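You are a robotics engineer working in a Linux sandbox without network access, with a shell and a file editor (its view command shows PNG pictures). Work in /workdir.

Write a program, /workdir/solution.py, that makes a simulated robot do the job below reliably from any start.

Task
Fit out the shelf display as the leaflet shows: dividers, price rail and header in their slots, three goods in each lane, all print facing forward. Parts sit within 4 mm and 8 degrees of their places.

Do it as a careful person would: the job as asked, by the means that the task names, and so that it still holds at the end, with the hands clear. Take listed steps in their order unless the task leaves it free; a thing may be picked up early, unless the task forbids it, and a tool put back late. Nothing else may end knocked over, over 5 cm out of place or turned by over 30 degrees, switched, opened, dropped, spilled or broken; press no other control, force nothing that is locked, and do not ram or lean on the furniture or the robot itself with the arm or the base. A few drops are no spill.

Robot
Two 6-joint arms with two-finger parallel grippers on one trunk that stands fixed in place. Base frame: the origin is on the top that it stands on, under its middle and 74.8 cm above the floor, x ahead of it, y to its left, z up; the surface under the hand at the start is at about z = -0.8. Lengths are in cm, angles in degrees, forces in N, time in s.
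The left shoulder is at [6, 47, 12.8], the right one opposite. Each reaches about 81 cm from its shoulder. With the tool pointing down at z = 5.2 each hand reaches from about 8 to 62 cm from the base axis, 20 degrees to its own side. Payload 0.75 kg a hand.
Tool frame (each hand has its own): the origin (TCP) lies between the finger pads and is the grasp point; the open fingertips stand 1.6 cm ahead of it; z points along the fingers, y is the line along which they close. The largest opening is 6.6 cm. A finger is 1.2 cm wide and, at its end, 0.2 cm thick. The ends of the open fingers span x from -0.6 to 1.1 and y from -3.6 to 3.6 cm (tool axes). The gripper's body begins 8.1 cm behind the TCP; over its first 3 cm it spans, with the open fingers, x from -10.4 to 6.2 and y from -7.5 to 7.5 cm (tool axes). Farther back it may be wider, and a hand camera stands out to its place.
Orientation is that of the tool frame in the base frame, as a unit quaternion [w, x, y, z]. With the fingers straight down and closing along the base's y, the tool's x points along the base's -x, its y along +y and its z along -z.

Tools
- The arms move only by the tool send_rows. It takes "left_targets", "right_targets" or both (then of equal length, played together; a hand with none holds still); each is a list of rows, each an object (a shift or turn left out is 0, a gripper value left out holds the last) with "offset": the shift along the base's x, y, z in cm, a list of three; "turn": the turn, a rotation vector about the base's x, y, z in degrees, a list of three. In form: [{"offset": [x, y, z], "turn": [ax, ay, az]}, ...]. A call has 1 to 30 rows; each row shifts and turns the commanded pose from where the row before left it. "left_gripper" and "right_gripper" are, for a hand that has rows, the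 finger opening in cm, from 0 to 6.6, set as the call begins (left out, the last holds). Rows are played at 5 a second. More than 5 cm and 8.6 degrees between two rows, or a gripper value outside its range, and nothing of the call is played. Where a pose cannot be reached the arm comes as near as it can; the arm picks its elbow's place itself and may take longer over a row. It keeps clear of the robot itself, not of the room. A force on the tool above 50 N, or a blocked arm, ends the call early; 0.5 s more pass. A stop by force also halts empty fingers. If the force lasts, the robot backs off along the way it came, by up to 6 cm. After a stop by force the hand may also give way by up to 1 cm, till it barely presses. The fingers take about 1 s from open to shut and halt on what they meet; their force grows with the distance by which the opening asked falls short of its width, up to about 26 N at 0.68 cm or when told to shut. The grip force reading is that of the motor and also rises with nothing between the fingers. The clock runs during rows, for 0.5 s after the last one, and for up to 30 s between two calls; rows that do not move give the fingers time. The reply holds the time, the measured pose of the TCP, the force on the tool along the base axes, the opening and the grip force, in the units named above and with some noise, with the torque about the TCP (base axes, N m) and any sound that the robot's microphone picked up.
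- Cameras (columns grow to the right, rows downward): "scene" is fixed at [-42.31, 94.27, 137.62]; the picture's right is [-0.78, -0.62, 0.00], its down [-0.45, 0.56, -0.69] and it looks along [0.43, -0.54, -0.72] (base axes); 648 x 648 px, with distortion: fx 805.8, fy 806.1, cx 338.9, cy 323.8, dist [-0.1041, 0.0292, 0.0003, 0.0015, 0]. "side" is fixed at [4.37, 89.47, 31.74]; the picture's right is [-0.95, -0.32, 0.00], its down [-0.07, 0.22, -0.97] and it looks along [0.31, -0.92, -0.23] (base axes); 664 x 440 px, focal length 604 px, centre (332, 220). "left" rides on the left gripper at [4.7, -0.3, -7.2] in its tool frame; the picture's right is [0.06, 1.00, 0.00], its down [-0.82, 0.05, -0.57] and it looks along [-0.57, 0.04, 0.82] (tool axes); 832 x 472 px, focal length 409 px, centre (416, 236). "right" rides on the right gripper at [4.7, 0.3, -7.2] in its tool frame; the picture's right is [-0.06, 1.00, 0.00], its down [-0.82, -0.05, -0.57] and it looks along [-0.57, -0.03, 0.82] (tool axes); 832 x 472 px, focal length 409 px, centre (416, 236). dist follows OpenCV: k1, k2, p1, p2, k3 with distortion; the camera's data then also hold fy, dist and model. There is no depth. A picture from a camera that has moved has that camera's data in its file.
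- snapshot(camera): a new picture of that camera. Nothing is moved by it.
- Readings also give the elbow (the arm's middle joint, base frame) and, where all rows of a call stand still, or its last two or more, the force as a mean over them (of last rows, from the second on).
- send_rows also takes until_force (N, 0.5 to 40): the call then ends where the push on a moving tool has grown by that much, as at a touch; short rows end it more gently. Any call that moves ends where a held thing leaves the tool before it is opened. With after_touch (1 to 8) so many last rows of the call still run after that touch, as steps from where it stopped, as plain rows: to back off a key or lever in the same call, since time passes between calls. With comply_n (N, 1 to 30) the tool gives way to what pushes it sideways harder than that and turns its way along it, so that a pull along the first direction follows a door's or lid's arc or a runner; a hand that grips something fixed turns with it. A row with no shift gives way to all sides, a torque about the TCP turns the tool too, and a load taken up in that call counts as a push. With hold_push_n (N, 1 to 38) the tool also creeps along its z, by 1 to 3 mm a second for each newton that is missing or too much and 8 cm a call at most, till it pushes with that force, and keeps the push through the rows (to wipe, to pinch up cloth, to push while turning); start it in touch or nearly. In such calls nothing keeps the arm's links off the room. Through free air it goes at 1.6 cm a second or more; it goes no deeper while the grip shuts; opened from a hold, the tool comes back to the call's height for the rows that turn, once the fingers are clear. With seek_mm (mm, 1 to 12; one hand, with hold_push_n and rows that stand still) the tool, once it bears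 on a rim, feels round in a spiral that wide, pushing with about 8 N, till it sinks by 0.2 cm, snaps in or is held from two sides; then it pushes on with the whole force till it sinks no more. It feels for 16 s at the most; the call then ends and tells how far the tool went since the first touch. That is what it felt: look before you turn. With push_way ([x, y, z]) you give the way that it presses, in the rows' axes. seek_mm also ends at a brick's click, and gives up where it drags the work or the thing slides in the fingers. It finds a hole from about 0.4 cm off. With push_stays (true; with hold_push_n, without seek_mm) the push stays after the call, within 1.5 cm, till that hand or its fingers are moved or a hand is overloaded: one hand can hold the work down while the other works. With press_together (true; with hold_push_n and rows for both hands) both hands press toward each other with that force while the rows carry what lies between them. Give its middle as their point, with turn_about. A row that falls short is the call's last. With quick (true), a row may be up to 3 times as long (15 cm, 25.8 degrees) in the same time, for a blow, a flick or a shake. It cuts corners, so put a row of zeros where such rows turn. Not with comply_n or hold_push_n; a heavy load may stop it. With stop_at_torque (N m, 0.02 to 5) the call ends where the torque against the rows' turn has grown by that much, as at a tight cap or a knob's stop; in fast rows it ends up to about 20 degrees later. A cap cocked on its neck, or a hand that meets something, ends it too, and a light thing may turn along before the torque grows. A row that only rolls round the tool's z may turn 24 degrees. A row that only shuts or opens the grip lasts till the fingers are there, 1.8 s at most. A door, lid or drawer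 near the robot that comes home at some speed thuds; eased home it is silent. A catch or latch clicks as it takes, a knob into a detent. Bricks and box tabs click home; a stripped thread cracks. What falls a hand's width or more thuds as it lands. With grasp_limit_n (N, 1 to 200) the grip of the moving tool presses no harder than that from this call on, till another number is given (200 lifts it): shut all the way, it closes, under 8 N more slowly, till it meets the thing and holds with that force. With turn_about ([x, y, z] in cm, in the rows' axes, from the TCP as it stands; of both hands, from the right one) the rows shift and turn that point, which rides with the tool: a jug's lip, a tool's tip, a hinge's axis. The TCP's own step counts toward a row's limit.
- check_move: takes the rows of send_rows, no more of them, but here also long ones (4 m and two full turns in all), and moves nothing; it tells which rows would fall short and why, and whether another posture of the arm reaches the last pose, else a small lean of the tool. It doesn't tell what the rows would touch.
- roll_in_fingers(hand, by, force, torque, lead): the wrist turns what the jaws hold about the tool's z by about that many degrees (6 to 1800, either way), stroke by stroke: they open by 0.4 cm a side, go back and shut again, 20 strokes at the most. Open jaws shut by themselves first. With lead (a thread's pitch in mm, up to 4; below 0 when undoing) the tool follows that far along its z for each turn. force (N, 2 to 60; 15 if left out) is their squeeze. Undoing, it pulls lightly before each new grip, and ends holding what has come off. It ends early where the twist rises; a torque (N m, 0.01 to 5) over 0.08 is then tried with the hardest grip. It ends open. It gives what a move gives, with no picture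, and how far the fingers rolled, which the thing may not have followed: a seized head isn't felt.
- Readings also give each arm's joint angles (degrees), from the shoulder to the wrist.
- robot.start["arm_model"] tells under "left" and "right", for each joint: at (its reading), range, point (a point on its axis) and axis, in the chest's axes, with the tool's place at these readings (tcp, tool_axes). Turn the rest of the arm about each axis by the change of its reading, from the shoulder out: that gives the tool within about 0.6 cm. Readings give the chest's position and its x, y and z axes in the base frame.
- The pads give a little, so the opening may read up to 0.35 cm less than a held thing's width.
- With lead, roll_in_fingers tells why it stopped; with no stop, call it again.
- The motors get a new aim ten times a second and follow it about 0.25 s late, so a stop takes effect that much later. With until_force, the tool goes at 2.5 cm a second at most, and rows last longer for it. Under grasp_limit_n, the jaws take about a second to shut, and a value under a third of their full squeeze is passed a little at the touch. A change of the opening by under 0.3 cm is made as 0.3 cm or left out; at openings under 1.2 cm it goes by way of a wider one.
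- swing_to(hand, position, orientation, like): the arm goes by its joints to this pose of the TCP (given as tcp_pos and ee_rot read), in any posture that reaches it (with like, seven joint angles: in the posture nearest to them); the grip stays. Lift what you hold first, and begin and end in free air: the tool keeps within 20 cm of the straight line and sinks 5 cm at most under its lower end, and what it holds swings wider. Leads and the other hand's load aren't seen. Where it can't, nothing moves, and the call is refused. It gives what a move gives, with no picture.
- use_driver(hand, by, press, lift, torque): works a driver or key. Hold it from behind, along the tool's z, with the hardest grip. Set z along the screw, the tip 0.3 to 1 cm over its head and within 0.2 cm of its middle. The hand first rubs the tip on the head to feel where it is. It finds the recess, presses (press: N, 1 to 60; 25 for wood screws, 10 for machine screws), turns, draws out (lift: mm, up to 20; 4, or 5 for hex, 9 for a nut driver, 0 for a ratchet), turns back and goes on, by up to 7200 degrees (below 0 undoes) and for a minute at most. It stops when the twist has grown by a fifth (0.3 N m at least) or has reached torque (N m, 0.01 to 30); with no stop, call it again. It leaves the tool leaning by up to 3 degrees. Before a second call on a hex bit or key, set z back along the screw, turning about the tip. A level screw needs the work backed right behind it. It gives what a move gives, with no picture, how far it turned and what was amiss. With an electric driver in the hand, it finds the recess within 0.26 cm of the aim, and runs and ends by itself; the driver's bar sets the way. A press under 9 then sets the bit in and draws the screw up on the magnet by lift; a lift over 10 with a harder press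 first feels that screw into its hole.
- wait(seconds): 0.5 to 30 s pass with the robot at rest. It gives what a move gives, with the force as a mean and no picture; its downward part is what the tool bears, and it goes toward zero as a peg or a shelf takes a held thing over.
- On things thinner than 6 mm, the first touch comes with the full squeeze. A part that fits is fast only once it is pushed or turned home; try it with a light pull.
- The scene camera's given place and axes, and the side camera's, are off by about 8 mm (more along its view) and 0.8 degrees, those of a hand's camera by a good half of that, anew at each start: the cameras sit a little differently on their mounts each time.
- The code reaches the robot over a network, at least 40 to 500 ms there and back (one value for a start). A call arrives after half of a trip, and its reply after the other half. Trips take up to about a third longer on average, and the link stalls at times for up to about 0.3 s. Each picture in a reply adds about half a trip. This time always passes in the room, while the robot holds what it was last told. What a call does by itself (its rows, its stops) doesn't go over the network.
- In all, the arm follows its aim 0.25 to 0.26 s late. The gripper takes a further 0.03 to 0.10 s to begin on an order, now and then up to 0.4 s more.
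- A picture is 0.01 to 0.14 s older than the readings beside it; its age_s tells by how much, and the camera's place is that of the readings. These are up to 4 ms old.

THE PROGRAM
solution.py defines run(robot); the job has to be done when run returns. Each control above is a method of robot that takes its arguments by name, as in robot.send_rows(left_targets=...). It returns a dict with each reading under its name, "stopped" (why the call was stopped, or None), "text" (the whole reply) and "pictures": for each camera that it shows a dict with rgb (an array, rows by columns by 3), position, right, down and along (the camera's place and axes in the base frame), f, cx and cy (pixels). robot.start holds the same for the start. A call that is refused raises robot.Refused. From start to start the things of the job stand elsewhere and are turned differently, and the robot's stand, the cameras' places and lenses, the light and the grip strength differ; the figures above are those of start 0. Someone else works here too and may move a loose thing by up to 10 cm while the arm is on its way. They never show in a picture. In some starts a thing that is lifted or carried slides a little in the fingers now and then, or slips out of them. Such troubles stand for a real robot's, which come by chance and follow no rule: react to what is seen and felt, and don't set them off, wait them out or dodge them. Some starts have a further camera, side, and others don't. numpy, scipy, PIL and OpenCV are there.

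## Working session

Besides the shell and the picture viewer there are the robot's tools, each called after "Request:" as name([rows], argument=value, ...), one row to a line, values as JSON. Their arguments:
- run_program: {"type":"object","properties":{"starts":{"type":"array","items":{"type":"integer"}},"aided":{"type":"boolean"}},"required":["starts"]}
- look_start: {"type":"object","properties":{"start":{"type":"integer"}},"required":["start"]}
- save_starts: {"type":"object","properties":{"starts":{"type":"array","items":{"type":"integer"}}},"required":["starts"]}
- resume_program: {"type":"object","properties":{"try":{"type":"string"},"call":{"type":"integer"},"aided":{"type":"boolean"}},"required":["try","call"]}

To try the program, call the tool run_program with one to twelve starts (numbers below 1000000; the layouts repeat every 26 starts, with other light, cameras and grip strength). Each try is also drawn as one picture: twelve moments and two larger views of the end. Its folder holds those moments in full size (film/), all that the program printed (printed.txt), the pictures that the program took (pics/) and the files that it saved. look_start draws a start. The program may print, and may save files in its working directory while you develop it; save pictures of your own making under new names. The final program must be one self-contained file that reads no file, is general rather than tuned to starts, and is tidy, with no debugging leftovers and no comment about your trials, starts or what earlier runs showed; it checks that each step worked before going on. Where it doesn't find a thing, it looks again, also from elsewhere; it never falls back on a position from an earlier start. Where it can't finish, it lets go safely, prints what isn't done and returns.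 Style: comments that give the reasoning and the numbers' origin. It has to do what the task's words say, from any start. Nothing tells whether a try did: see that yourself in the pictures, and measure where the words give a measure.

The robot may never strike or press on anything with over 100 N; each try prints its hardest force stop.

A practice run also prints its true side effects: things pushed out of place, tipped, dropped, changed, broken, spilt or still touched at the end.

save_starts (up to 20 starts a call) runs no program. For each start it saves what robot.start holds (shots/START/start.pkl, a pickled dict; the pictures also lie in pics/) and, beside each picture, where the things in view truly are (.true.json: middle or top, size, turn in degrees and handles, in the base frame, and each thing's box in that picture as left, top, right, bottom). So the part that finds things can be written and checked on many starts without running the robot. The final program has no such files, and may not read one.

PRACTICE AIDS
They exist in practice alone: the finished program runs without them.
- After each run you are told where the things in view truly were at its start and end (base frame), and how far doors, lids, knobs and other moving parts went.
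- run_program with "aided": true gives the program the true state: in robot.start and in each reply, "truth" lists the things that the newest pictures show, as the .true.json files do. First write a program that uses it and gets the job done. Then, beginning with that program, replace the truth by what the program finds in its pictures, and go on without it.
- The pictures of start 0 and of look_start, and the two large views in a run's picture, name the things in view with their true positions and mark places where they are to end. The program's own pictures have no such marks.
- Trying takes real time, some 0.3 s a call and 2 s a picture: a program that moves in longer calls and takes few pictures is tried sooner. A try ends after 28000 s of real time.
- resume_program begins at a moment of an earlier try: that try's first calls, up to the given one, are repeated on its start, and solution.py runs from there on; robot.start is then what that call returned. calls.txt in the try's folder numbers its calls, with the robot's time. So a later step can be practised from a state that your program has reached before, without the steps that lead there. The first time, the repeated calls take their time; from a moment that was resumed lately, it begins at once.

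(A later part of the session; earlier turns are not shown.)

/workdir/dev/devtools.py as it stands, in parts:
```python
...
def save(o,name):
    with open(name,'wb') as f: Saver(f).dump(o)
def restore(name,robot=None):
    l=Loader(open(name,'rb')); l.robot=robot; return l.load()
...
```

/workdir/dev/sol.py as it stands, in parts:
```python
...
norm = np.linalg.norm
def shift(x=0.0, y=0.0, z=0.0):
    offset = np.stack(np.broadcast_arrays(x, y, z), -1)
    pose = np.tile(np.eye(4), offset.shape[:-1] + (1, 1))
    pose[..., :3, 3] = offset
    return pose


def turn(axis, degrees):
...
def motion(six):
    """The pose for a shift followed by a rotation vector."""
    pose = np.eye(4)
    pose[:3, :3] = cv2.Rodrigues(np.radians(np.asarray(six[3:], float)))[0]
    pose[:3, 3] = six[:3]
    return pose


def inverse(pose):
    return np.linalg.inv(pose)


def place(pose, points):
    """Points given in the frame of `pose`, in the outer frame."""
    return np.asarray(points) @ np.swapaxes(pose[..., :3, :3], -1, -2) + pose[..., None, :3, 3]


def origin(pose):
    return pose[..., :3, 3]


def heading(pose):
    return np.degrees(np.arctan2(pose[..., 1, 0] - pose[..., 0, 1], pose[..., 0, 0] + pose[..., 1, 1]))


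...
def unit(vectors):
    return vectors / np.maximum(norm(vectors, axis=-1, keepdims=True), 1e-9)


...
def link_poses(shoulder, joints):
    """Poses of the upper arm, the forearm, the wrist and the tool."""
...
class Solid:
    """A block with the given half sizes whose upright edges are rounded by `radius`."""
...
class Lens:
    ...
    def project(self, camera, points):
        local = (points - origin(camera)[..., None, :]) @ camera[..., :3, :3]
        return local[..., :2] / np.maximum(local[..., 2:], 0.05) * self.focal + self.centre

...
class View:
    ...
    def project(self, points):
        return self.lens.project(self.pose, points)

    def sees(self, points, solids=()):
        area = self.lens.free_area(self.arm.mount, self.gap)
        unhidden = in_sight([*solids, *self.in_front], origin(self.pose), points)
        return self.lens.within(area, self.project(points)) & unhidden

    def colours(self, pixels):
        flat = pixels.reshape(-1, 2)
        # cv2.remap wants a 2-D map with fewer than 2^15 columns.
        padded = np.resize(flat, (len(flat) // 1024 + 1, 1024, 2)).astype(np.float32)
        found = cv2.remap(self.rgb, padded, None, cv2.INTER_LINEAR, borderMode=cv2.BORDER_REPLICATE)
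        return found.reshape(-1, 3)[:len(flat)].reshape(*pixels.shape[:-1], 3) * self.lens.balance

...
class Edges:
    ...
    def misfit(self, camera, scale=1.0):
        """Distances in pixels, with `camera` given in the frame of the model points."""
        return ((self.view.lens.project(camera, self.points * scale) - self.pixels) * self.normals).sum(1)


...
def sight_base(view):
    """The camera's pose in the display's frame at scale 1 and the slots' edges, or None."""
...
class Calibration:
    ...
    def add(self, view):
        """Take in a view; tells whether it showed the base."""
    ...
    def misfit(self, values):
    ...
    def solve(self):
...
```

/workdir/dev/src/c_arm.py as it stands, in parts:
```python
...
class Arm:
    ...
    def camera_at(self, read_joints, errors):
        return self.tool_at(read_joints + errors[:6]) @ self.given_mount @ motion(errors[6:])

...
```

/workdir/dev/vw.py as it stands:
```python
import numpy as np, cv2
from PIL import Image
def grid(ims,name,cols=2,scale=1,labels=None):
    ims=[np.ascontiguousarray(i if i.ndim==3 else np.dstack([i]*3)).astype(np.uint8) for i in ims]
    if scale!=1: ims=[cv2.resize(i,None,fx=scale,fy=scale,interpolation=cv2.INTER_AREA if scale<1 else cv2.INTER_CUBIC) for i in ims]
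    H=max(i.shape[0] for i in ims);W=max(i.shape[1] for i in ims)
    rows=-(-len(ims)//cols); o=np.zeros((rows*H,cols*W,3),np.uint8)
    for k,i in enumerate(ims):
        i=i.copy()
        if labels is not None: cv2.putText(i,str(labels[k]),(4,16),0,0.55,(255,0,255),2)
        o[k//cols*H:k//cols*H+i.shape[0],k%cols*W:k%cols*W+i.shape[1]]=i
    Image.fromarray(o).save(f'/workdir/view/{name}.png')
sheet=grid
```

Request:
run_program(starts=[0,9,17,7,21,18], aided=true)

```text
start 0: the program ran to its end; ended at 266 s after 97 calls; force stops 0; side effects: none; picture: runs/012_start0/film.png
truly, at the start (base frame, cm): shelf divider middle [27.4, 35.6, 2.8], turned 2.0 degrees; shelf divider middle [27.6, 31.5, 2.8], turned 2.0 degrees; shelf divider middle [27.8, 27.5, 2.8], turned 2.0 degrees; shelf divider middle [27.9, 23.4, 2.8], turned 2.0 degrees; price rail middle [40.2, 30.0, 1.7], turned -88.0 degrees; header board middle [45.1, 30.2, 10.0], turned -88.0 degrees; dish soap bottle middle [27.2, -20.2, 6.4], turned -115.0 degrees; dish soap bottle middle [32.2, -32.2, 6.4], turned 24.0 degrees; dish soap bottle middle [43.3, -13.8, 6.4], turned 9.0 degrees; scouring powder can middle [43.0, -21.8, 5.3], turned -60.0 degrees; scouring powder can middle [43.3, -29.5, 5.3], turned -99.0 degrees; scouring powder can middle [22.7, -10.4, 5.3], turned -38.0 degrees; soap pad box middle [17.2, -26.7, 4.3], turned 131.0 degrees; soap pad box middle [16.7, 4.7, 4.3], turned -42.0 degrees; soap pad box middle [55.8, -31.1, 4.3], turned 20.0 degrees; leaflet middle [59.5, 1.6, 12.2], turned -90.0 degrees
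truly, at the end (base frame, cm): shelf divider middle [27.4, 35.6, 2.8], turned 2.0 degrees; shelf divider middle [27.6, 31.5, 2.8], turned 2.0 degrees; shelf divider middle [27.8, 27.5, 2.8], turned 2.0 degrees; shelf divider middle [27.9, 23.4, 2.8], turned 2.0 degrees; price rail middle [40.2, 30.0, 1.7], turned -88.0 degrees; header board middle [45.1, 30.2, 10.0], turned -88.0 degrees; dish soap bottle middle [27.2, -20.2, 6.4], turned -115.0 degrees; dish soap bottle middle [32.2, -32.2, 6.4], turned 24.0 degrees; dish soap bottle middle [43.3, -13.8, 6.4], turned 9.0 degrees; scouring powder can middle [43.0, -21.8, 5.3], turned -60.0 degrees; scouring powder can middle [43.3, -29.5, 5.3], turned -99.0 degrees; scouring powder can middle [22.7, -10.4, 5.3], turned -38.0 degrees; soap pad box middle [17.2, -26.7, 4.3], turned 131.0 degrees; soap pad box middle [16.7, 4.7, 4.3], turned -42.0 degrees; soap pad box middle [55.8, -31.1, 4.3], turned 20.0 degrees; leaflet middle [59.5, 1.6, 12.2], turned -90.0 degrees

start 9: the program ran to its end; ended at 292 s after 98 calls; force stops 0; side effects: none; picture: runs/012_start9/film.png
truly, at the start (base frame, cm): shelf divider middle [26.4, 34.6, 3.5], turned 3.0 degrees; shelf divider middle [26.6, 30.5, 3.5], turned 3.0 degrees; shelf divider middle [26.8, 26.5, 3.5], turned 3.0 degrees; shelf divider middle [27.0, 22.4, 3.5], turned 3.0 degrees; price rail middle [39.2, 29.2, 2.4], turned -87.0 degrees; header board middle [44.1, 29.5, 10.6], turned -87.0 degrees; dish soap bottle middle [28.3, -43.7, 7.1], turned -178.0 degrees; dish soap bottle middle [47.3, -31.7, 7.1], turned -159.0 degrees; dish soap bottle middle [17.7, -6.7, 7.1], turned 32.0 degrees; scouring powder can middle [21.2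, -35.9, 6.0], turned -148.0 degrees; scouring powder can middle [39.6, -36.4, 6.0], turned -163.0 degrees; scouring powder can middle [44.7, -47.8, 6.0], turned -103.0 degrees; soap pad box middle [26.6, -23.8, 4.9], turned 74.0 degrees; soap pad box middle [34.5, -18.1, 4.9], turned 130.0 degrees; soap pad box middle [44.4, -22.4, 4.9], turned -145.0 degrees; leaflet middle [60.5, -3.8, 12.9], turned -88.0 degrees
truly, at the end (base frame, cm): shelf divider middle [26.4, 34.6, 3.5], turned 3.0 degrees; shelf divider middle [26.6, 30.5, 3.5], turned 3.0 degrees; shelf divider middle [26.8, 26.5, 3.5], turned 3.0 degrees; shelf divider middle [27.0, 22.4, 3.5], turned 3.0 degrees; price rail middle [39.2, 29.2, 2.4], turned -87.0 degrees; header board middle [44.1, 29.5, 10.6], turned -87.0 degrees; dish soap bottle middle [28.3, -43.7, 7.1], turned -178.0 degrees; dish soap bottle middle [47.3, -31.7, 7.1], turned -159.0 degrees; dish soap bottle middle [17.7, -6.7, 7.1], turned 32.0 degrees; scouring powder can middle [21.2, -35.9, 6.0], turned -148.0 degrees; scouring powder can middle [39.6, -36.4, 6.0], turned -163.0 degrees; scouring powder can middle [44.7, -47.8, 6.0], turned -103.0 degrees; soap pad box middle [26.6, -23.8, 4.9], turned 74.0 degrees; soap pad box middle [34.5, -18.1, 4.9], turned 130.0 degrees; soap pad box middle [44.4, -22.4, 4.9], turned -145.0 degrees

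start 17: the program ran to its end; ended at 235 s after 90 calls; force stops 0; side effects: none; picture: runs/012_start17/film.png
truly, at the start (base frame, cm): shelf divider middle [34.6, 23.2, 3.2], turned -13.0 degrees; shelf divider middle [33.7, 19.5, 3.2], turned -13.0 degrees; shelf divider middle [32.9, 15.7, 3.2], turned -13.0 degrees; shelf divider middle [32.0, 12.0, 3.2], turned -13.0 degrees; price rail middle [45.7, 14.7, 2.2], turned -103.0 degrees; header board middle [50.2, 13.7, 10.0], turned -103.0 degrees; dish soap bottle middle [17.5, -14.2, 6.7], turned 96.0 degrees; dish soap bottle middle [27.1, -32.8, 6.7], turned -134.0 degrees; dish soap bottle middle [-2.1, -18.2, 6.7], turned -157.0 degrees; scouring powder can middle [17.9, -22.4, 5.6], turned 163.0 degrees; scouring powder can middle [12.3, -58.7, 5.6], turned 131.0 degrees; scouring powder can middle [-4.6, -28.3, 5.6], turned 60.0 degrees; soap pad box middle [20.3, 0.2, 4.6], turned 67.0 degrees; soap pad box middle [47.0, -41.2, 4.6], turned -75.0 degrees; soap pad box middle [38.5, -58.3, 4.6], turned 85.0 degrees; leaflet middle [57.5, -16.2, 13.0], turned -103.0 degrees
truly, at the end (base frame, cm): shelf divider middle [34.6, 23.2, 3.2], turned -13.0 degrees; shelf divider middle [33.7, 19.5, 3.2], turned -13.0 degrees; shelf divider middle [32.9, 15.7, 3.2], turned -13.0 degrees; shelf divider middle [32.0, 12.0, 3.2], turned -13.0 degrees; price rail middle [45.7, 14.7, 2.2], turned -103.0 degrees; header board middle [50.2, 13.7, 10.0], turned -103.0 degrees; dish soap bottle middle [17.5, -14.2, 6.7], turned 96.0 degrees; dish soap bottle middle [27.1, -32.8, 6.7], turned -134.0 degrees; dish soap bottle middle [-2.1, -18.2, 6.7], turned -157.0 degrees; scouring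 powder can middle [17.9, -22.4, 5.6], turned 163.0 degrees; scouring powder can middle [12.3, -58.7, 5.6], turned 131.0 degrees; scouring powder can middle [-4.6, -28.3, 5.6], turned 60.0 degrees; soap pad box middle [20.3, 0.2, 4.6], turned 67.0 degrees; soap pad box middle [47.0, -41.2, 4.6], turned -75.0 degrees; soap pad box middle [38.5, -58.3, 4.6], turned 85.0 degrees; leaflet middle [57.5, -16.2, 13.0], turned -103.0 degrees

start 7: the program ran to its end; ended at 216 s after 87 calls; force stops 0; side effects: none; picture: runs/012_start7/film.png
truly, at the start (base frame, cm): shelf divider middle [15.0, 32.3, 3.3], turned 14.0 degrees; shelf divider middle [15.9, 28.5, 3.3], turned 14.0 degrees; shelf divider middle [16.9, 24.7, 3.3], turned 14.0 degrees; shelf divider middle [17.8, 20.9, 3.3], turned 14.0 degrees; price rail middle [28.7, 29.7, 2.3], turned -76.0 degrees; header board middle [33.2, 30.9, 10.3], turned -76.0 degrees; dish soap bottle middle [19.8, -11.7, 6.8], turned 95.0 degrees; dish soap bottle middle [10.3, -19.9, 6.8], turned 14.0 degrees; dish soap bottle middle [38.7, -38.6, 6.8], turned 148.0 degrees; scouring powder can middle [53.9, -30.3, 5.8], turned -6.0 degrees; scouring powder can middle [43.2, -29.1, 5.8], turned 169.0 degrees; scouring powder can middle [18.0, -40.2, 5.8], turned -47.0 degrees; soap pad box middle [29.3, -20.6, 4.8], turned 177.0 degrees; soap pad box middle [43.0, -8.1, 4.8], turned 112.0 degrees; soap pad box middle [20.2, -23.9, 4.8], turned 96.0 degrees; red price ticket middle [16.4, 85.1, 2.6], turned -76.0 degrees
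truly, at the end (base frame, cm): shelf divider middle [15.0, 32.3, 3.3], turned 14.0 degrees; shelf divider middle [15.9, 28.5, 3.3], turned 14.0 degrees; shelf divider middle [16.9, 24.7, 3.3], turned 14.0 degrees; shelf divider middle [17.8, 20.9, 3.3], turned 14.0 degrees; price rail middle [28.7, 29.7, 2.3], turned -76.0 degrees; header board middle [33.2, 30.9, 10.3], turned -76.0 degrees; dish soap bottle middle [19.8, -11.7, 6.8], turned 95.0 degrees; dish soap bottle middle [10.3, -19.9, 6.8], turned 14.0 degrees; dish soap bottle middle [38.7, -38.6, 6.8], turned 148.0 degrees; scouring powder can middle [53.9, -30.3, 5.8], turned -6.0 degrees; scouring powder can middle [43.2, -29.1, 5.8], turned 169.0 degrees; scouring powder can middle [18.0, -40.2, 5.8], turned -47.0 degrees; soap pad box middle [29.3, -20.6, 4.8], turned 177.0 degrees; soap pad box middle [43.0, -8.1, 4.8], turned 112.0 degrees; soap pad box middle [20.2, -23.9, 4.8], turned 96.0 degrees; leaflet middle [54.5, 2.1, 14.2], turned -76.0 degrees

start 21: the program ran to its end; ended at 272 s after 98 calls; force stops 0; side effects: none; picture: runs/012_start21/film.png
truly, at the start (base frame, cm): shelf divider middle [34.9, 29.9, 3.0], turned -5.0 degrees; shelf divider middle [34.6, 25.7, 3.0], turned -5.0 degrees; shelf divider middle [34.3, 21.6, 3.0], turned -5.0 degrees; shelf divider middle [33.9, 17.5, 3.0], turned -5.0 degrees; price rail middle [46.9, 22.7, 1.9], turned -95.0 degrees; header board middle [51.9, 22.3, 10.4], turned -95.0 degrees; dish soap bottle middle [28.8, -55.1, 6.7], turned -174.0 degrees; dish soap bottle middle [29.2, -23.0, 6.7], turned -1.0 degrees; dish soap bottle middle [46.2, -27.8, 6.7], turned 39.0 degrees; scouring powder can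 middle [22.0, 5.4, 5.6], turned -108.0 degrees; scouring powder can middle [25.1, -36.5, 5.6], turned 83.0 degrees; scouring powder can middle [34.6, -32.5, 5.6], turned -80.0 degrees; soap pad box middle [18.3, -15.8, 4.5], turned -108.0 degrees; soap pad box middle [61.5, -35.7, 4.5], turned 63.0 degrees; soap pad box middle [46.9, -43.3, 4.5], turned -77.0 degrees; leaflet middle [63.5, -2.6, 12.6], turned -96.0 degrees
truly, at the end (base frame, cm): shelf divider middle [34.9, 29.9, 3.0], turned -5.0 degrees; shelf divider middle [34.6, 25.7, 3.0], turned -5.0 degrees; shelf divider middle [34.3, 21.6, 3.0], turned -5.0 degrees; shelf divider middle [33.9, 17.5, 3.0], turned -5.0 degrees; price rail middle [46.9, 22.7, 1.9], turned -95.0 degrees; header board middle [51.9, 22.3, 10.4], turned -95.0 degrees; dish soap bottle middle [28.8, -55.1, 6.7], turned -174.0 degrees; dish soap bottle middle [29.2, -23.0, 6.7], turned -1.0 degrees; dish soap bottle middle [46.2, -27.8, 6.7], turned 39.0 degrees; scouring powder can middle [22.0, 5.4, 5.6], turned -108.0 degrees; scouring powder can middle [25.1, -36.5, 5.6], turned 83.0 degrees; scouring powder can middle [34.6, -32.5, 5.6], turned -80.0 degrees; soap pad box middle [18.3, -15.8, 4.5], turned -108.0 degrees; soap pad box middle [61.5, -35.7, 4.5], turned 63.0 degrees; soap pad box middle [46.9, -43.3, 4.5], turned -77.0 degrees

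start 18: the program ran to its end; ended at 288 s after 94 calls; force stops 0; side effects: none; picture: runs/012_start18/film.png
truly, at the start (base frame, cm): shelf divider middle [26.7, 36.0, 3.3], turned 8.0 degrees; shelf divider middle [27.2, 32.2, 3.3], turned 8.0 degrees; shelf divider middle [27.7, 28.5, 3.3], turned 8.0 degrees; shelf divider middle [28.3, 24.7, 3.3], turned 8.0 degrees; price rail middle [40.0, 32.2, 2.3], turned -82.0 degrees; header board middle [44.6, 32.8, 10.1], turned -82.0 degrees; dish soap bottle middle [35.4, -47.8, 6.7], turned 124.0 degrees; dish soap bottle middle [37.1, -29.1, 6.7], turned 165.0 degrees; dish soap bottle middle [22.8, 5.2, 6.7], turned 18.0 degrees; scouring powder can middle [35.2, -21.8, 5.7], turned -167.0 degrees; scouring powder can middle [44.4, -16.3, 5.7], turned -137.0 degrees; scouring powder can middle [25.0, -11.2, 5.7], turned 31.0 degrees; soap pad box middle [13.7, -3.6, 4.7], turned 116.0 degrees; soap pad box middle [11.0, -15.2, 4.7], turned -103.0 degrees; soap pad box middle [43.0, -39.3, 4.7], turned 91.0 degrees; leaflet middle [60.1, -1.9, 13.9], turned -83.0 degrees
truly, at the end (base frame, cm): shelf divider middle [26.7, 36.0, 3.3], turned 8.0 degrees; shelf divider middle [27.2, 32.2, 3.3], turned 8.0 degrees; shelf divider middle [27.7, 28.5, 3.3], turned 8.0 degrees; shelf divider middle [28.3, 24.7, 3.3], turned 8.0 degrees; price rail middle [40.0, 32.2, 2.3], turned -82.0 degrees; header board middle [44.6, 32.8, 10.1], turned -82.0 degrees; dish soap bottle middle [35.4, -47.8, 6.7], turned 124.0 degrees; dish soap bottle middle [37.1, -29.1, 6.7], turned 165.0 degrees; dish soap bottle middle [22.8, 5.2, 6.7], turned 18.0 degrees; scouring powder can middle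 [35.2, -21.8, 5.7], turned -167.0 degrees; scouring powder can middle [44.4, -16.3, 5.7], turned -137.0 degrees; scouring powder can middle [25.0, -11.2, 5.7], turned 31.0 degrees; soap pad box middle [13.7, -3.6, 4.7], turned 116.0 degrees; soap pad box middle [11.0, -15.2, 4.7], turned -103.0 degrees; soap pad box middle [43.0, -39.3, 4.7], turned 91.0 degrees
```

```bash
cd /workdir/dev && for s in 0 9 17 7 21 18; do echo $s $(grep -c False ../runs/012_start$s/out.txt) $(grep -E "(left|right) 0 " ../runs/012_start$s/out.txt | awk '{print $2}') $(tail -1 ../runs/012_start$s/out.txt); done; rm -rf ../runs/012*/pics; python - <<'EOF'
from sol import *
from devtools import *
from vw import sheet
scene,cal,views=restore('/workdir/runs/012_start9/survey.pkl')
V=[v for v in views if v.tag!='cal']
sheet([v.rgb for v in V],'a',4,0.55,labels=[f'{i} {v.tag}' for i,v in enumerate(V)])
EOF
```

```text
0 0 sign sign sign calls 97 t 265.9 real 137 cpu 5
9 0 sign sign sign calls 98 t 292.1 real 154 cpu 13
17 0 sign sign sign calls 90 t 234.7 real 126 cpu 5
7 0 sign sign sign calls 87 t 216.4 real 119 cpu 5
21 0 sign sign sign calls 98 t 271.8 real 138 cpu 5
18 0 sign sign sign calls 94 t 288.2 real 146 cpu 5
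```

View /workdir/view/a.png

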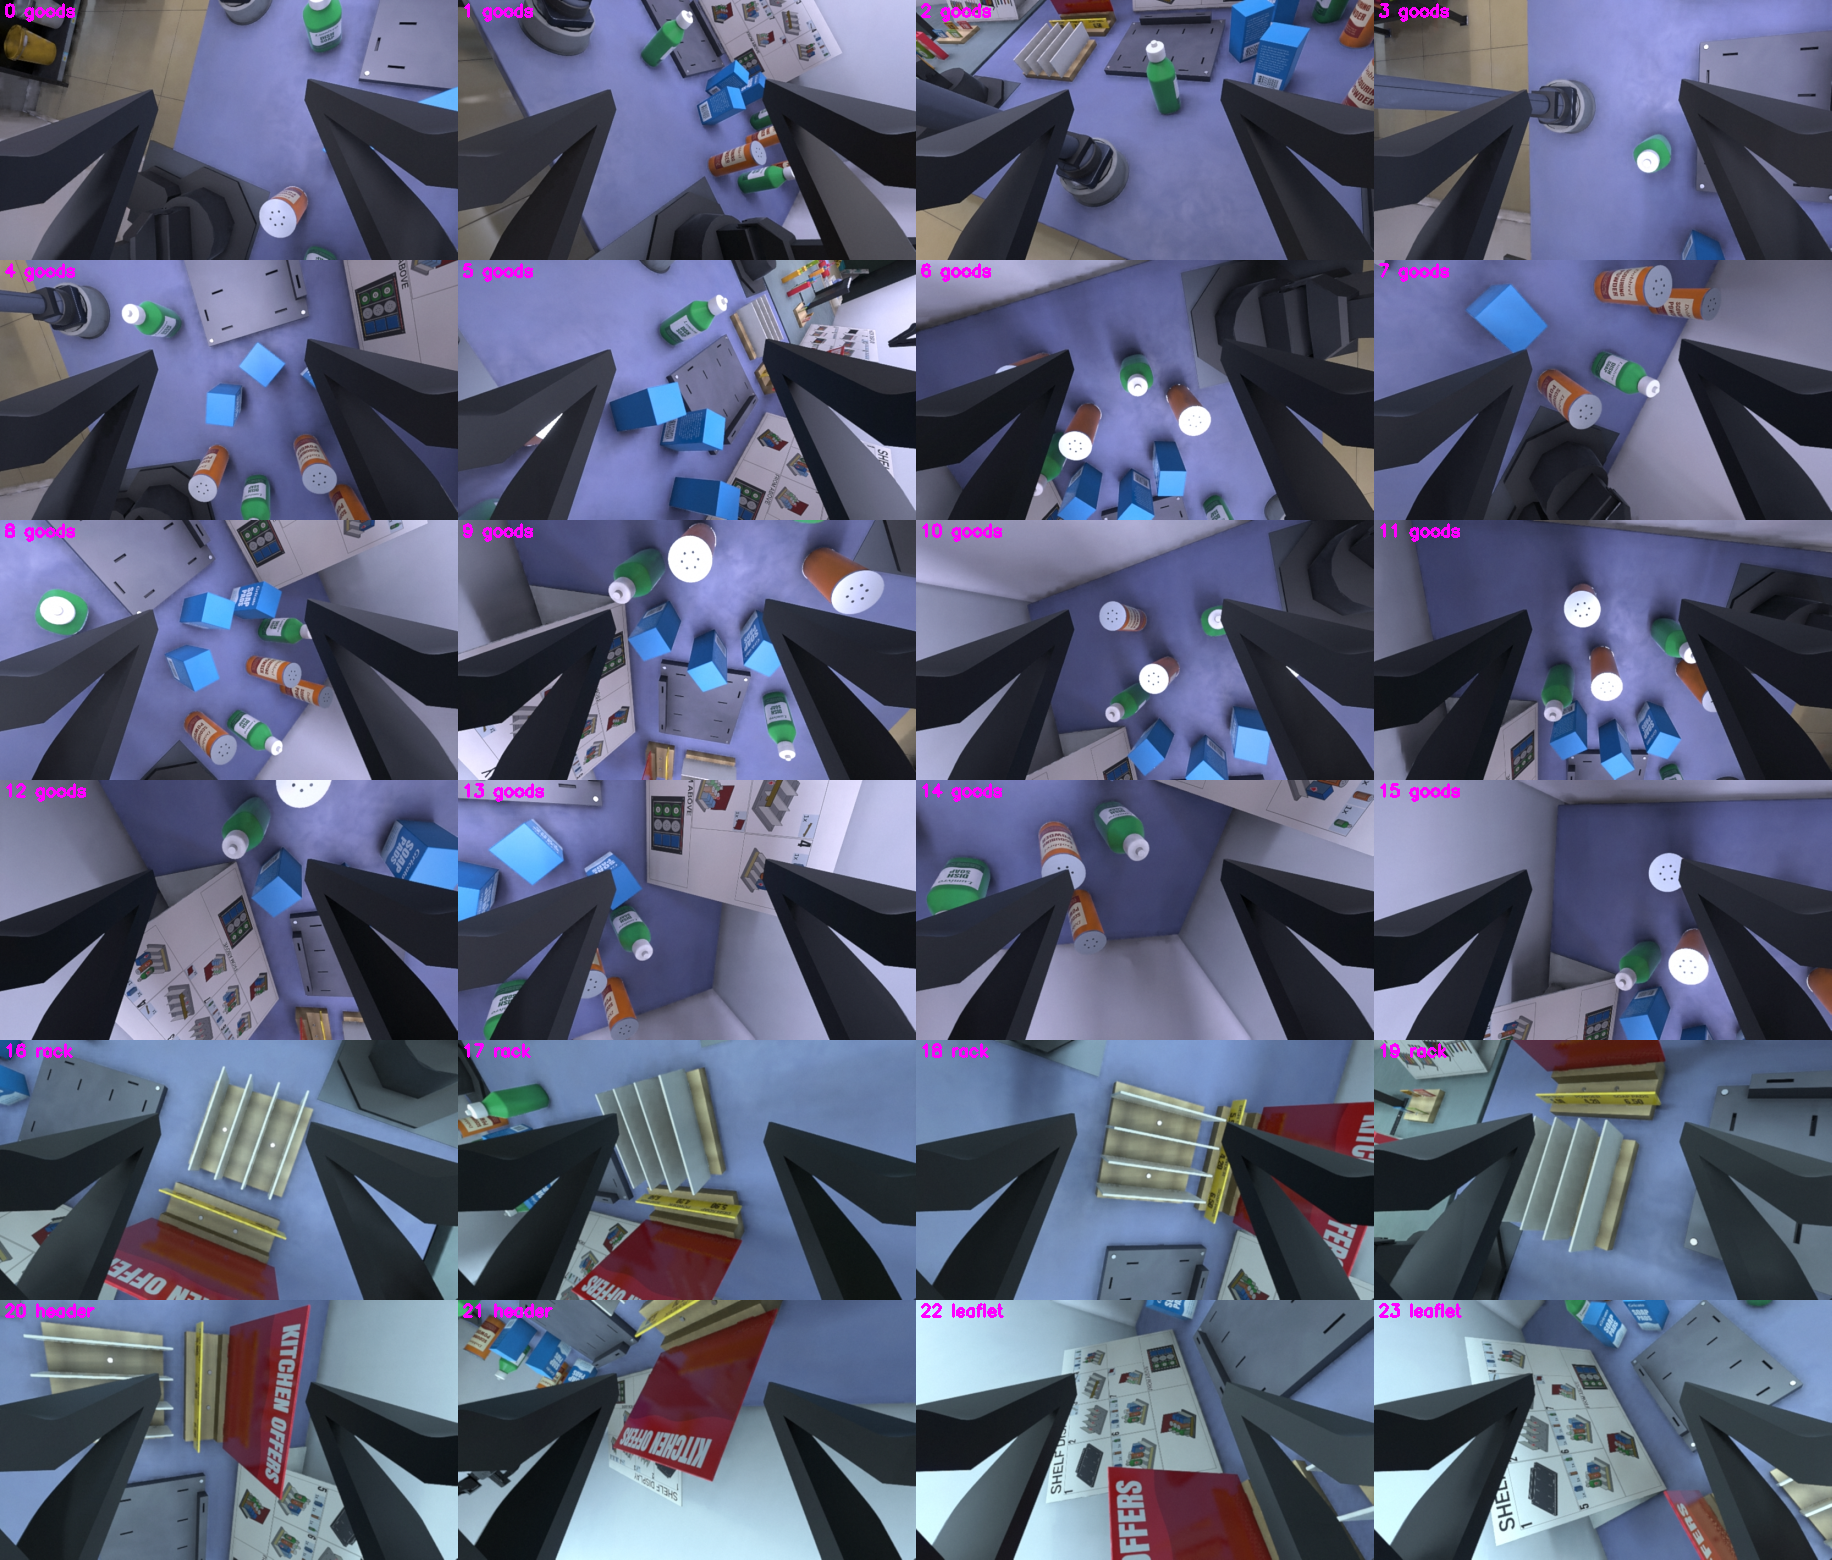

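```bash
cd /workdir/dev && cat > off.py <<'EOF'
from sol import *
import sol
from devtools import *
from vw import sheet
import json,glob
NAMES={'shelf divider':'divider','price rail':'rail','header board':'header','dish soap bottle':'bottle','scouring powder can':'can','soap pad box':'box','leaflet':'leaflet'}
def truths(views):
    T={}
    for v in views:
        for t in v.truth or []:
            if t['name'] in NAMES: T[(t['name'],tuple(t['centre']))]=t
    return [(NAMES[t['name']],shift(*t['centre'][:2],t['foot_top_z'][0])@turn(Z,t['yaw']+90),t) for t in T.values()]
def survey(n,run='012'):
    f=f'/workdir/runs/{run}_start{n}/survey2.pkl'
    if os.path.exists(f): return restore(f)
    scene,cal,views=restore(f'/workdir/runs/{run}_start{n}/survey.pkl')
    for v in views:
        if v.tag!='cal': cal.add(v)
    D,s=cal.solve()
    save((D,s,views),f); return D,s,views
STARTS=(0,9,17,7,21,18)
EOF
python - <<'EOF'
from off import *
ims=[]
for n in (0,21):
    D,s,views=survey(n); print(n,origin(D),heading(D),s)
    for name,P,t in truths(views):
        if name not in('can','bottle','box'): continue
        a,z=np.meshgrid(np.radians(np.arange(360.)),np.arange(14.5,-0.5,-0.05))
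        e={'can':2,'bottle':3,'box':60}[name]; hx,hy={'can':(2.4,2.4),'bottle':(2.3,2.5),'box':(2.3,2.6)}[name]
        r=(np.abs(np.cos(a)/hx)**e+np.abs(np.sin(a)/hy)**e)**(-1/e)
        pts=place(P,np.stack([r*np.cos(a),r*np.sin(a),z],-1).reshape(-1,3)*s); nr=np.stack([np.cos(a),np.sin(a),0*a],-1).reshape(-1,3)@P[:3,:3].T
        acc=np.zeros((len(pts),3));W=np.zeros(len(pts))+1e-30
        others=[Solid(Q@shift(z=u['size'][2]/2),(2.6,2.6,u['size'][2]/2)) for m,Q,u in truths(views) if u is not t and m in('can','bottle','box') and norm(Q-P)>1]
        for v in views:
            d=origin(v.pose)-pts; w=(np.maximum((unit(d)*nr).sum(1),0)*30/norm(d,axis=1))**8*v.sees(pts,others)
            acc+=w[:,None]*v.colours(v.project(pts)); W+=w
        im=(acc/W[:,None]).reshape(*a.shape,3)*1.4
        im[10::20,::15]=(255,0,255)
        ims.append(np.clip(im,0,255))
sheet(ims,'a',6,0.9)
EOF
```

```text
0 [34.17  1.05  0.87] 2.6862721624460733 1.0155107182683651
21 [37.43 -5.84  0.99] -4.928560923751396 1.038228946865859
```

View /workdir/view/a.png

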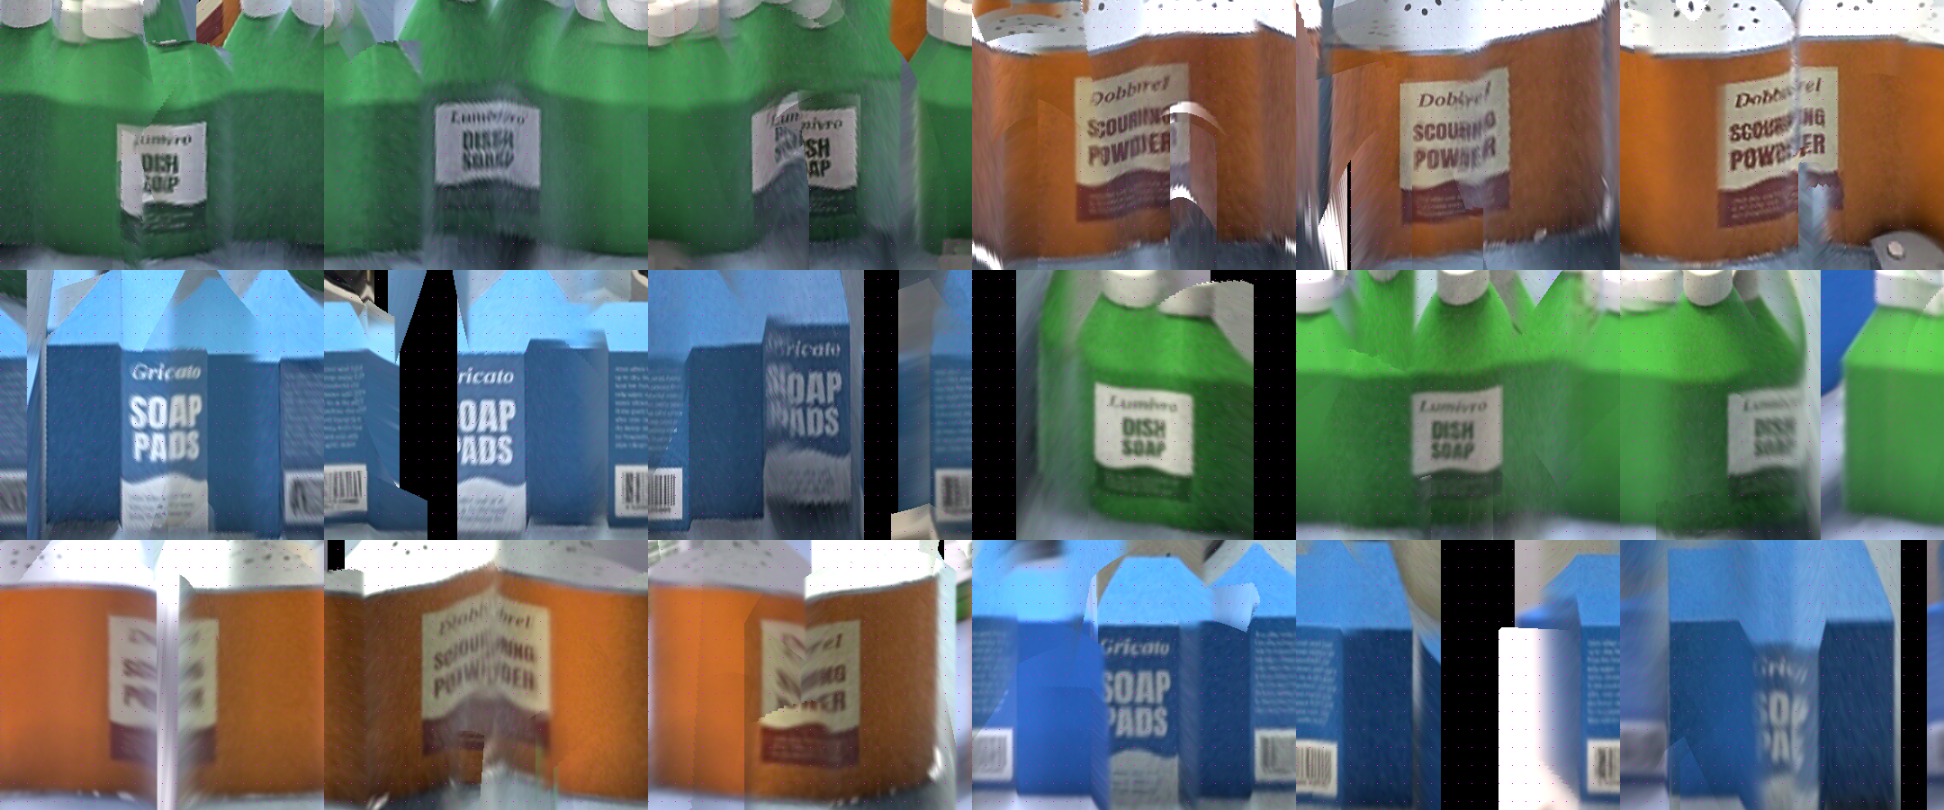

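```bash
cd /workdir/dev && cat > calx.py <<'EOF'
from off import *
def torques(sh,q):
    u,f,w,t=link_poses(sh,q)
    ms=[(0.8,place(u,[[2,0,20]])[0]),(0.75,place(f,[[0,0,19]])[0]),(0.12,place(w,[[0,0,4]])[0]),(0.6,place(t,[[-1,0,-10]])[0])]
    ax=[(None,None,9),(u[:3,1],origin(u),0),(f[:3,1],origin(f),1),(f[:3,2],origin(w),2),(w[:3,1],origin(w),2),(t[:3,2],origin(t),3)]
    return np.array([0]+[sum(np.cross((c-o)/100,[0,0,-9.8*m])@a for m,c in ms[k:]) for a,o,k in ax[1:]])
def prep(n):
    D,s,views=survey(n); E=[]
    for v in views:
        r=sight_base(v)
        if r: E.append(r[1]); v.tq=torques(v.arm.shoulder,v.read_joints+v.arm.errors[:6])
    return D,s,views,E
def fit(D,s,E,extra,sz):
    arms=sorted({e.view.arm for e in E},key=lambda a:a.side); m=len(sz)
    def res(x,per=False):
        P=inverse(shift(*x[:3])@turn(Z,x[3])); er=dict(zip(arms,x[5:].reshape(2,-1))); parts=[]
        for e in E:
            v=e.view; a=v.arm; p=er[a]
            parts.append(e.misfit(P@extra(v,p),x[4]))
        if per: return np.array([np.median(np.abs(p)) for p in parts])
        return np.r_[np.arcsinh(np.concatenate(parts)/.4),np.ravel([np.r_[(er[a][:6])/ERROR_SIZES[:6],(er[a][6:12]-a.errors[6:])/[.03,.03,.03,.2,.2,.2],er[a][12:]/sz] for a in arms])]
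    x0=np.r_[origin(D),heading(D),s,np.ravel([np.r_[a.errors,np.zeros(m)] for a in arms])]
    f=least_squares(res,x0,x_scale='jac',max_nfev=30)
    return f,res(f.x,True)
M={'plain':(lambda v,p:v.arm.camera_at(v.read_joints,p[:12]),[]),
 'sag':(lambda v,p:v.arm.camera_at(v.read_joints+np.r_[0,p[12:]]*v.tq,p[:12]),[.3,.3,1,1,3]),
 'lash':(lambda v,p:v.arm.camera_at(v.read_joints+np.r_[0,p[12:]]*np.tanh(v.tq/.05),p[:12]),[.01,.01,.5,.5,.5]),
 'gain':(lambda v,p:v.arm.camera_at(v.read_joints+p[12:]*(v.read_joints-[0,10,70,0,90,0])/57,p[:12]),[1]*6),
 'base':(lambda v,p:shift(*v.arm.shoulder)@motion(p[12:])@shift(*-v.arm.shoulder)@v.arm.camera_at(v.read_joints,p[:12]),[.5,.5,.5,1,1,.01]),
}
if __name__=='__main__':
  for n in (0,21,9):
    D,s,views,E=prep(n)
    print(n,''.join(e.view.arm.side[0] for e in E),[(t['yaw'],t['foot_top_z'][0]) for k,P,t in truths(views) if k=='rail'])
    for k,(ex,sz) in M.items():
        f,per=fit(D,s,E,ex,np.array(sz)); x=f.x
        print(' ',k,round(f.cost),x[:5],x[5:].reshape(2,-1)[:,12:].ravel())
        if k in('plain',): print('     ',per)
EOF
python calx.py
```

```text
0 llrrllllrrrrrrll [(-88.0, -0.3)]
  plain 720 [34.18  1.05  0.83  2.69  1.01] []
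      [0.26 0.22 0.24 0.22 0.23 0.25 0.23 0.26 0.23 0.25 0.21 0.26 0.19 0.21 0.23 0.13]
  sag 601 [34.1   1.19  0.89  2.75  1.01] [ 0.02 -0.08  0.67  0.37 -0.53 -0.03 -0.44 -0.31 -0.29 -0.76]
  lash 694 [34.14  1.08  0.88  2.69  1.02] [ 0.   -0.    0.04  0.02 -0.1   0.   -0.    0.01 -0.04  0.01]
  gain 603 [34.12  1.2   0.84  2.78  1.01] [-0.07 -0.11 -0.26 -0.36 -0.19  0.01 -0.11 -0.06  0.1   0.19  0.14 -0.  ]
  base 420 [34.1   1.2   0.9   2.84  1.01] [-0.2  -0.11  0.04  0.54  0.06 -0.    0.21  0.11 -0.04  0.27  0.63 -0.  ]
21 llrrllllrrrrrl [(-95.0, -0.2)]
  plain 685 [37.4  -5.82  1.01 -4.94  1.04] []
      [0.22 0.21 0.23 0.22 0.35 0.26 0.29 0.2  0.23 0.36 0.2  0.27 0.16 0.35]
  sag 631 [37.37 -5.84  1.05 -4.95  1.04] [ 0.02 -0.14  0.03  0.33 -2.12  0.03 -0.09 -0.07  0.16 -1.77]
  lash 670 [37.42 -5.83  1.   -4.93  1.04] [ 0.   -0.    0.02  0.39 -0.08 -0.    0.   -0.01  0.01 -0.07]
  gain 615 [37.26 -5.93  1.17 -4.95  1.03] [-0.2  -0.32 -0.34 -0.   -0.18 -0.02 -0.04  0.11 -0.17  0.01 -0.04 -0.01]
  base 647 [37.38 -5.83  1.04 -4.88  1.04] [ 0.01  0.11 -0.03 -0.22 -0.12  0.    0.   -0.11  0.03  0.02 -0.13 -0.  ]
9 llrrllllrrrrrrrll [(-87.0, 0.4)]
  plain 1116 [33.72  0.11  1.32  4.17  1.01] []
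      [0.2  0.24 0.26 0.41 0.22 0.33 0.23 0.31 0.24 0.3  0.33 0.42 0.46 0.2  0.35 0.35 0.27]
  sag 996 [33.62  0.18  1.39  4.26  1.01] [ 0.05 -0.1   0.22 -0.01  1.27  0.05 -0.12 -0.13 -0.11  1.5 ]
  lash 1093 [33.75  0.12  1.33  4.14  1.01] [ 0.   -0.    0.05  0.04  0.11  0.   -0.   -0.02 -0.02  0.07]
  gain 938 [33.57  0.16  1.36  4.22  1.02] [ 0.22  0.53  0.16 -0.11  0.06  0.05  0.17  0.48  0.08 -0.05  0.04  0.02]
  base 686 [33.73 -0.    1.48  3.9   1.02] [ 0.24  0.16 -0.07 -0.26 -0.2   0.   -0.23 -0.16  0.07 -0.11 -0.77  0.  ]
```

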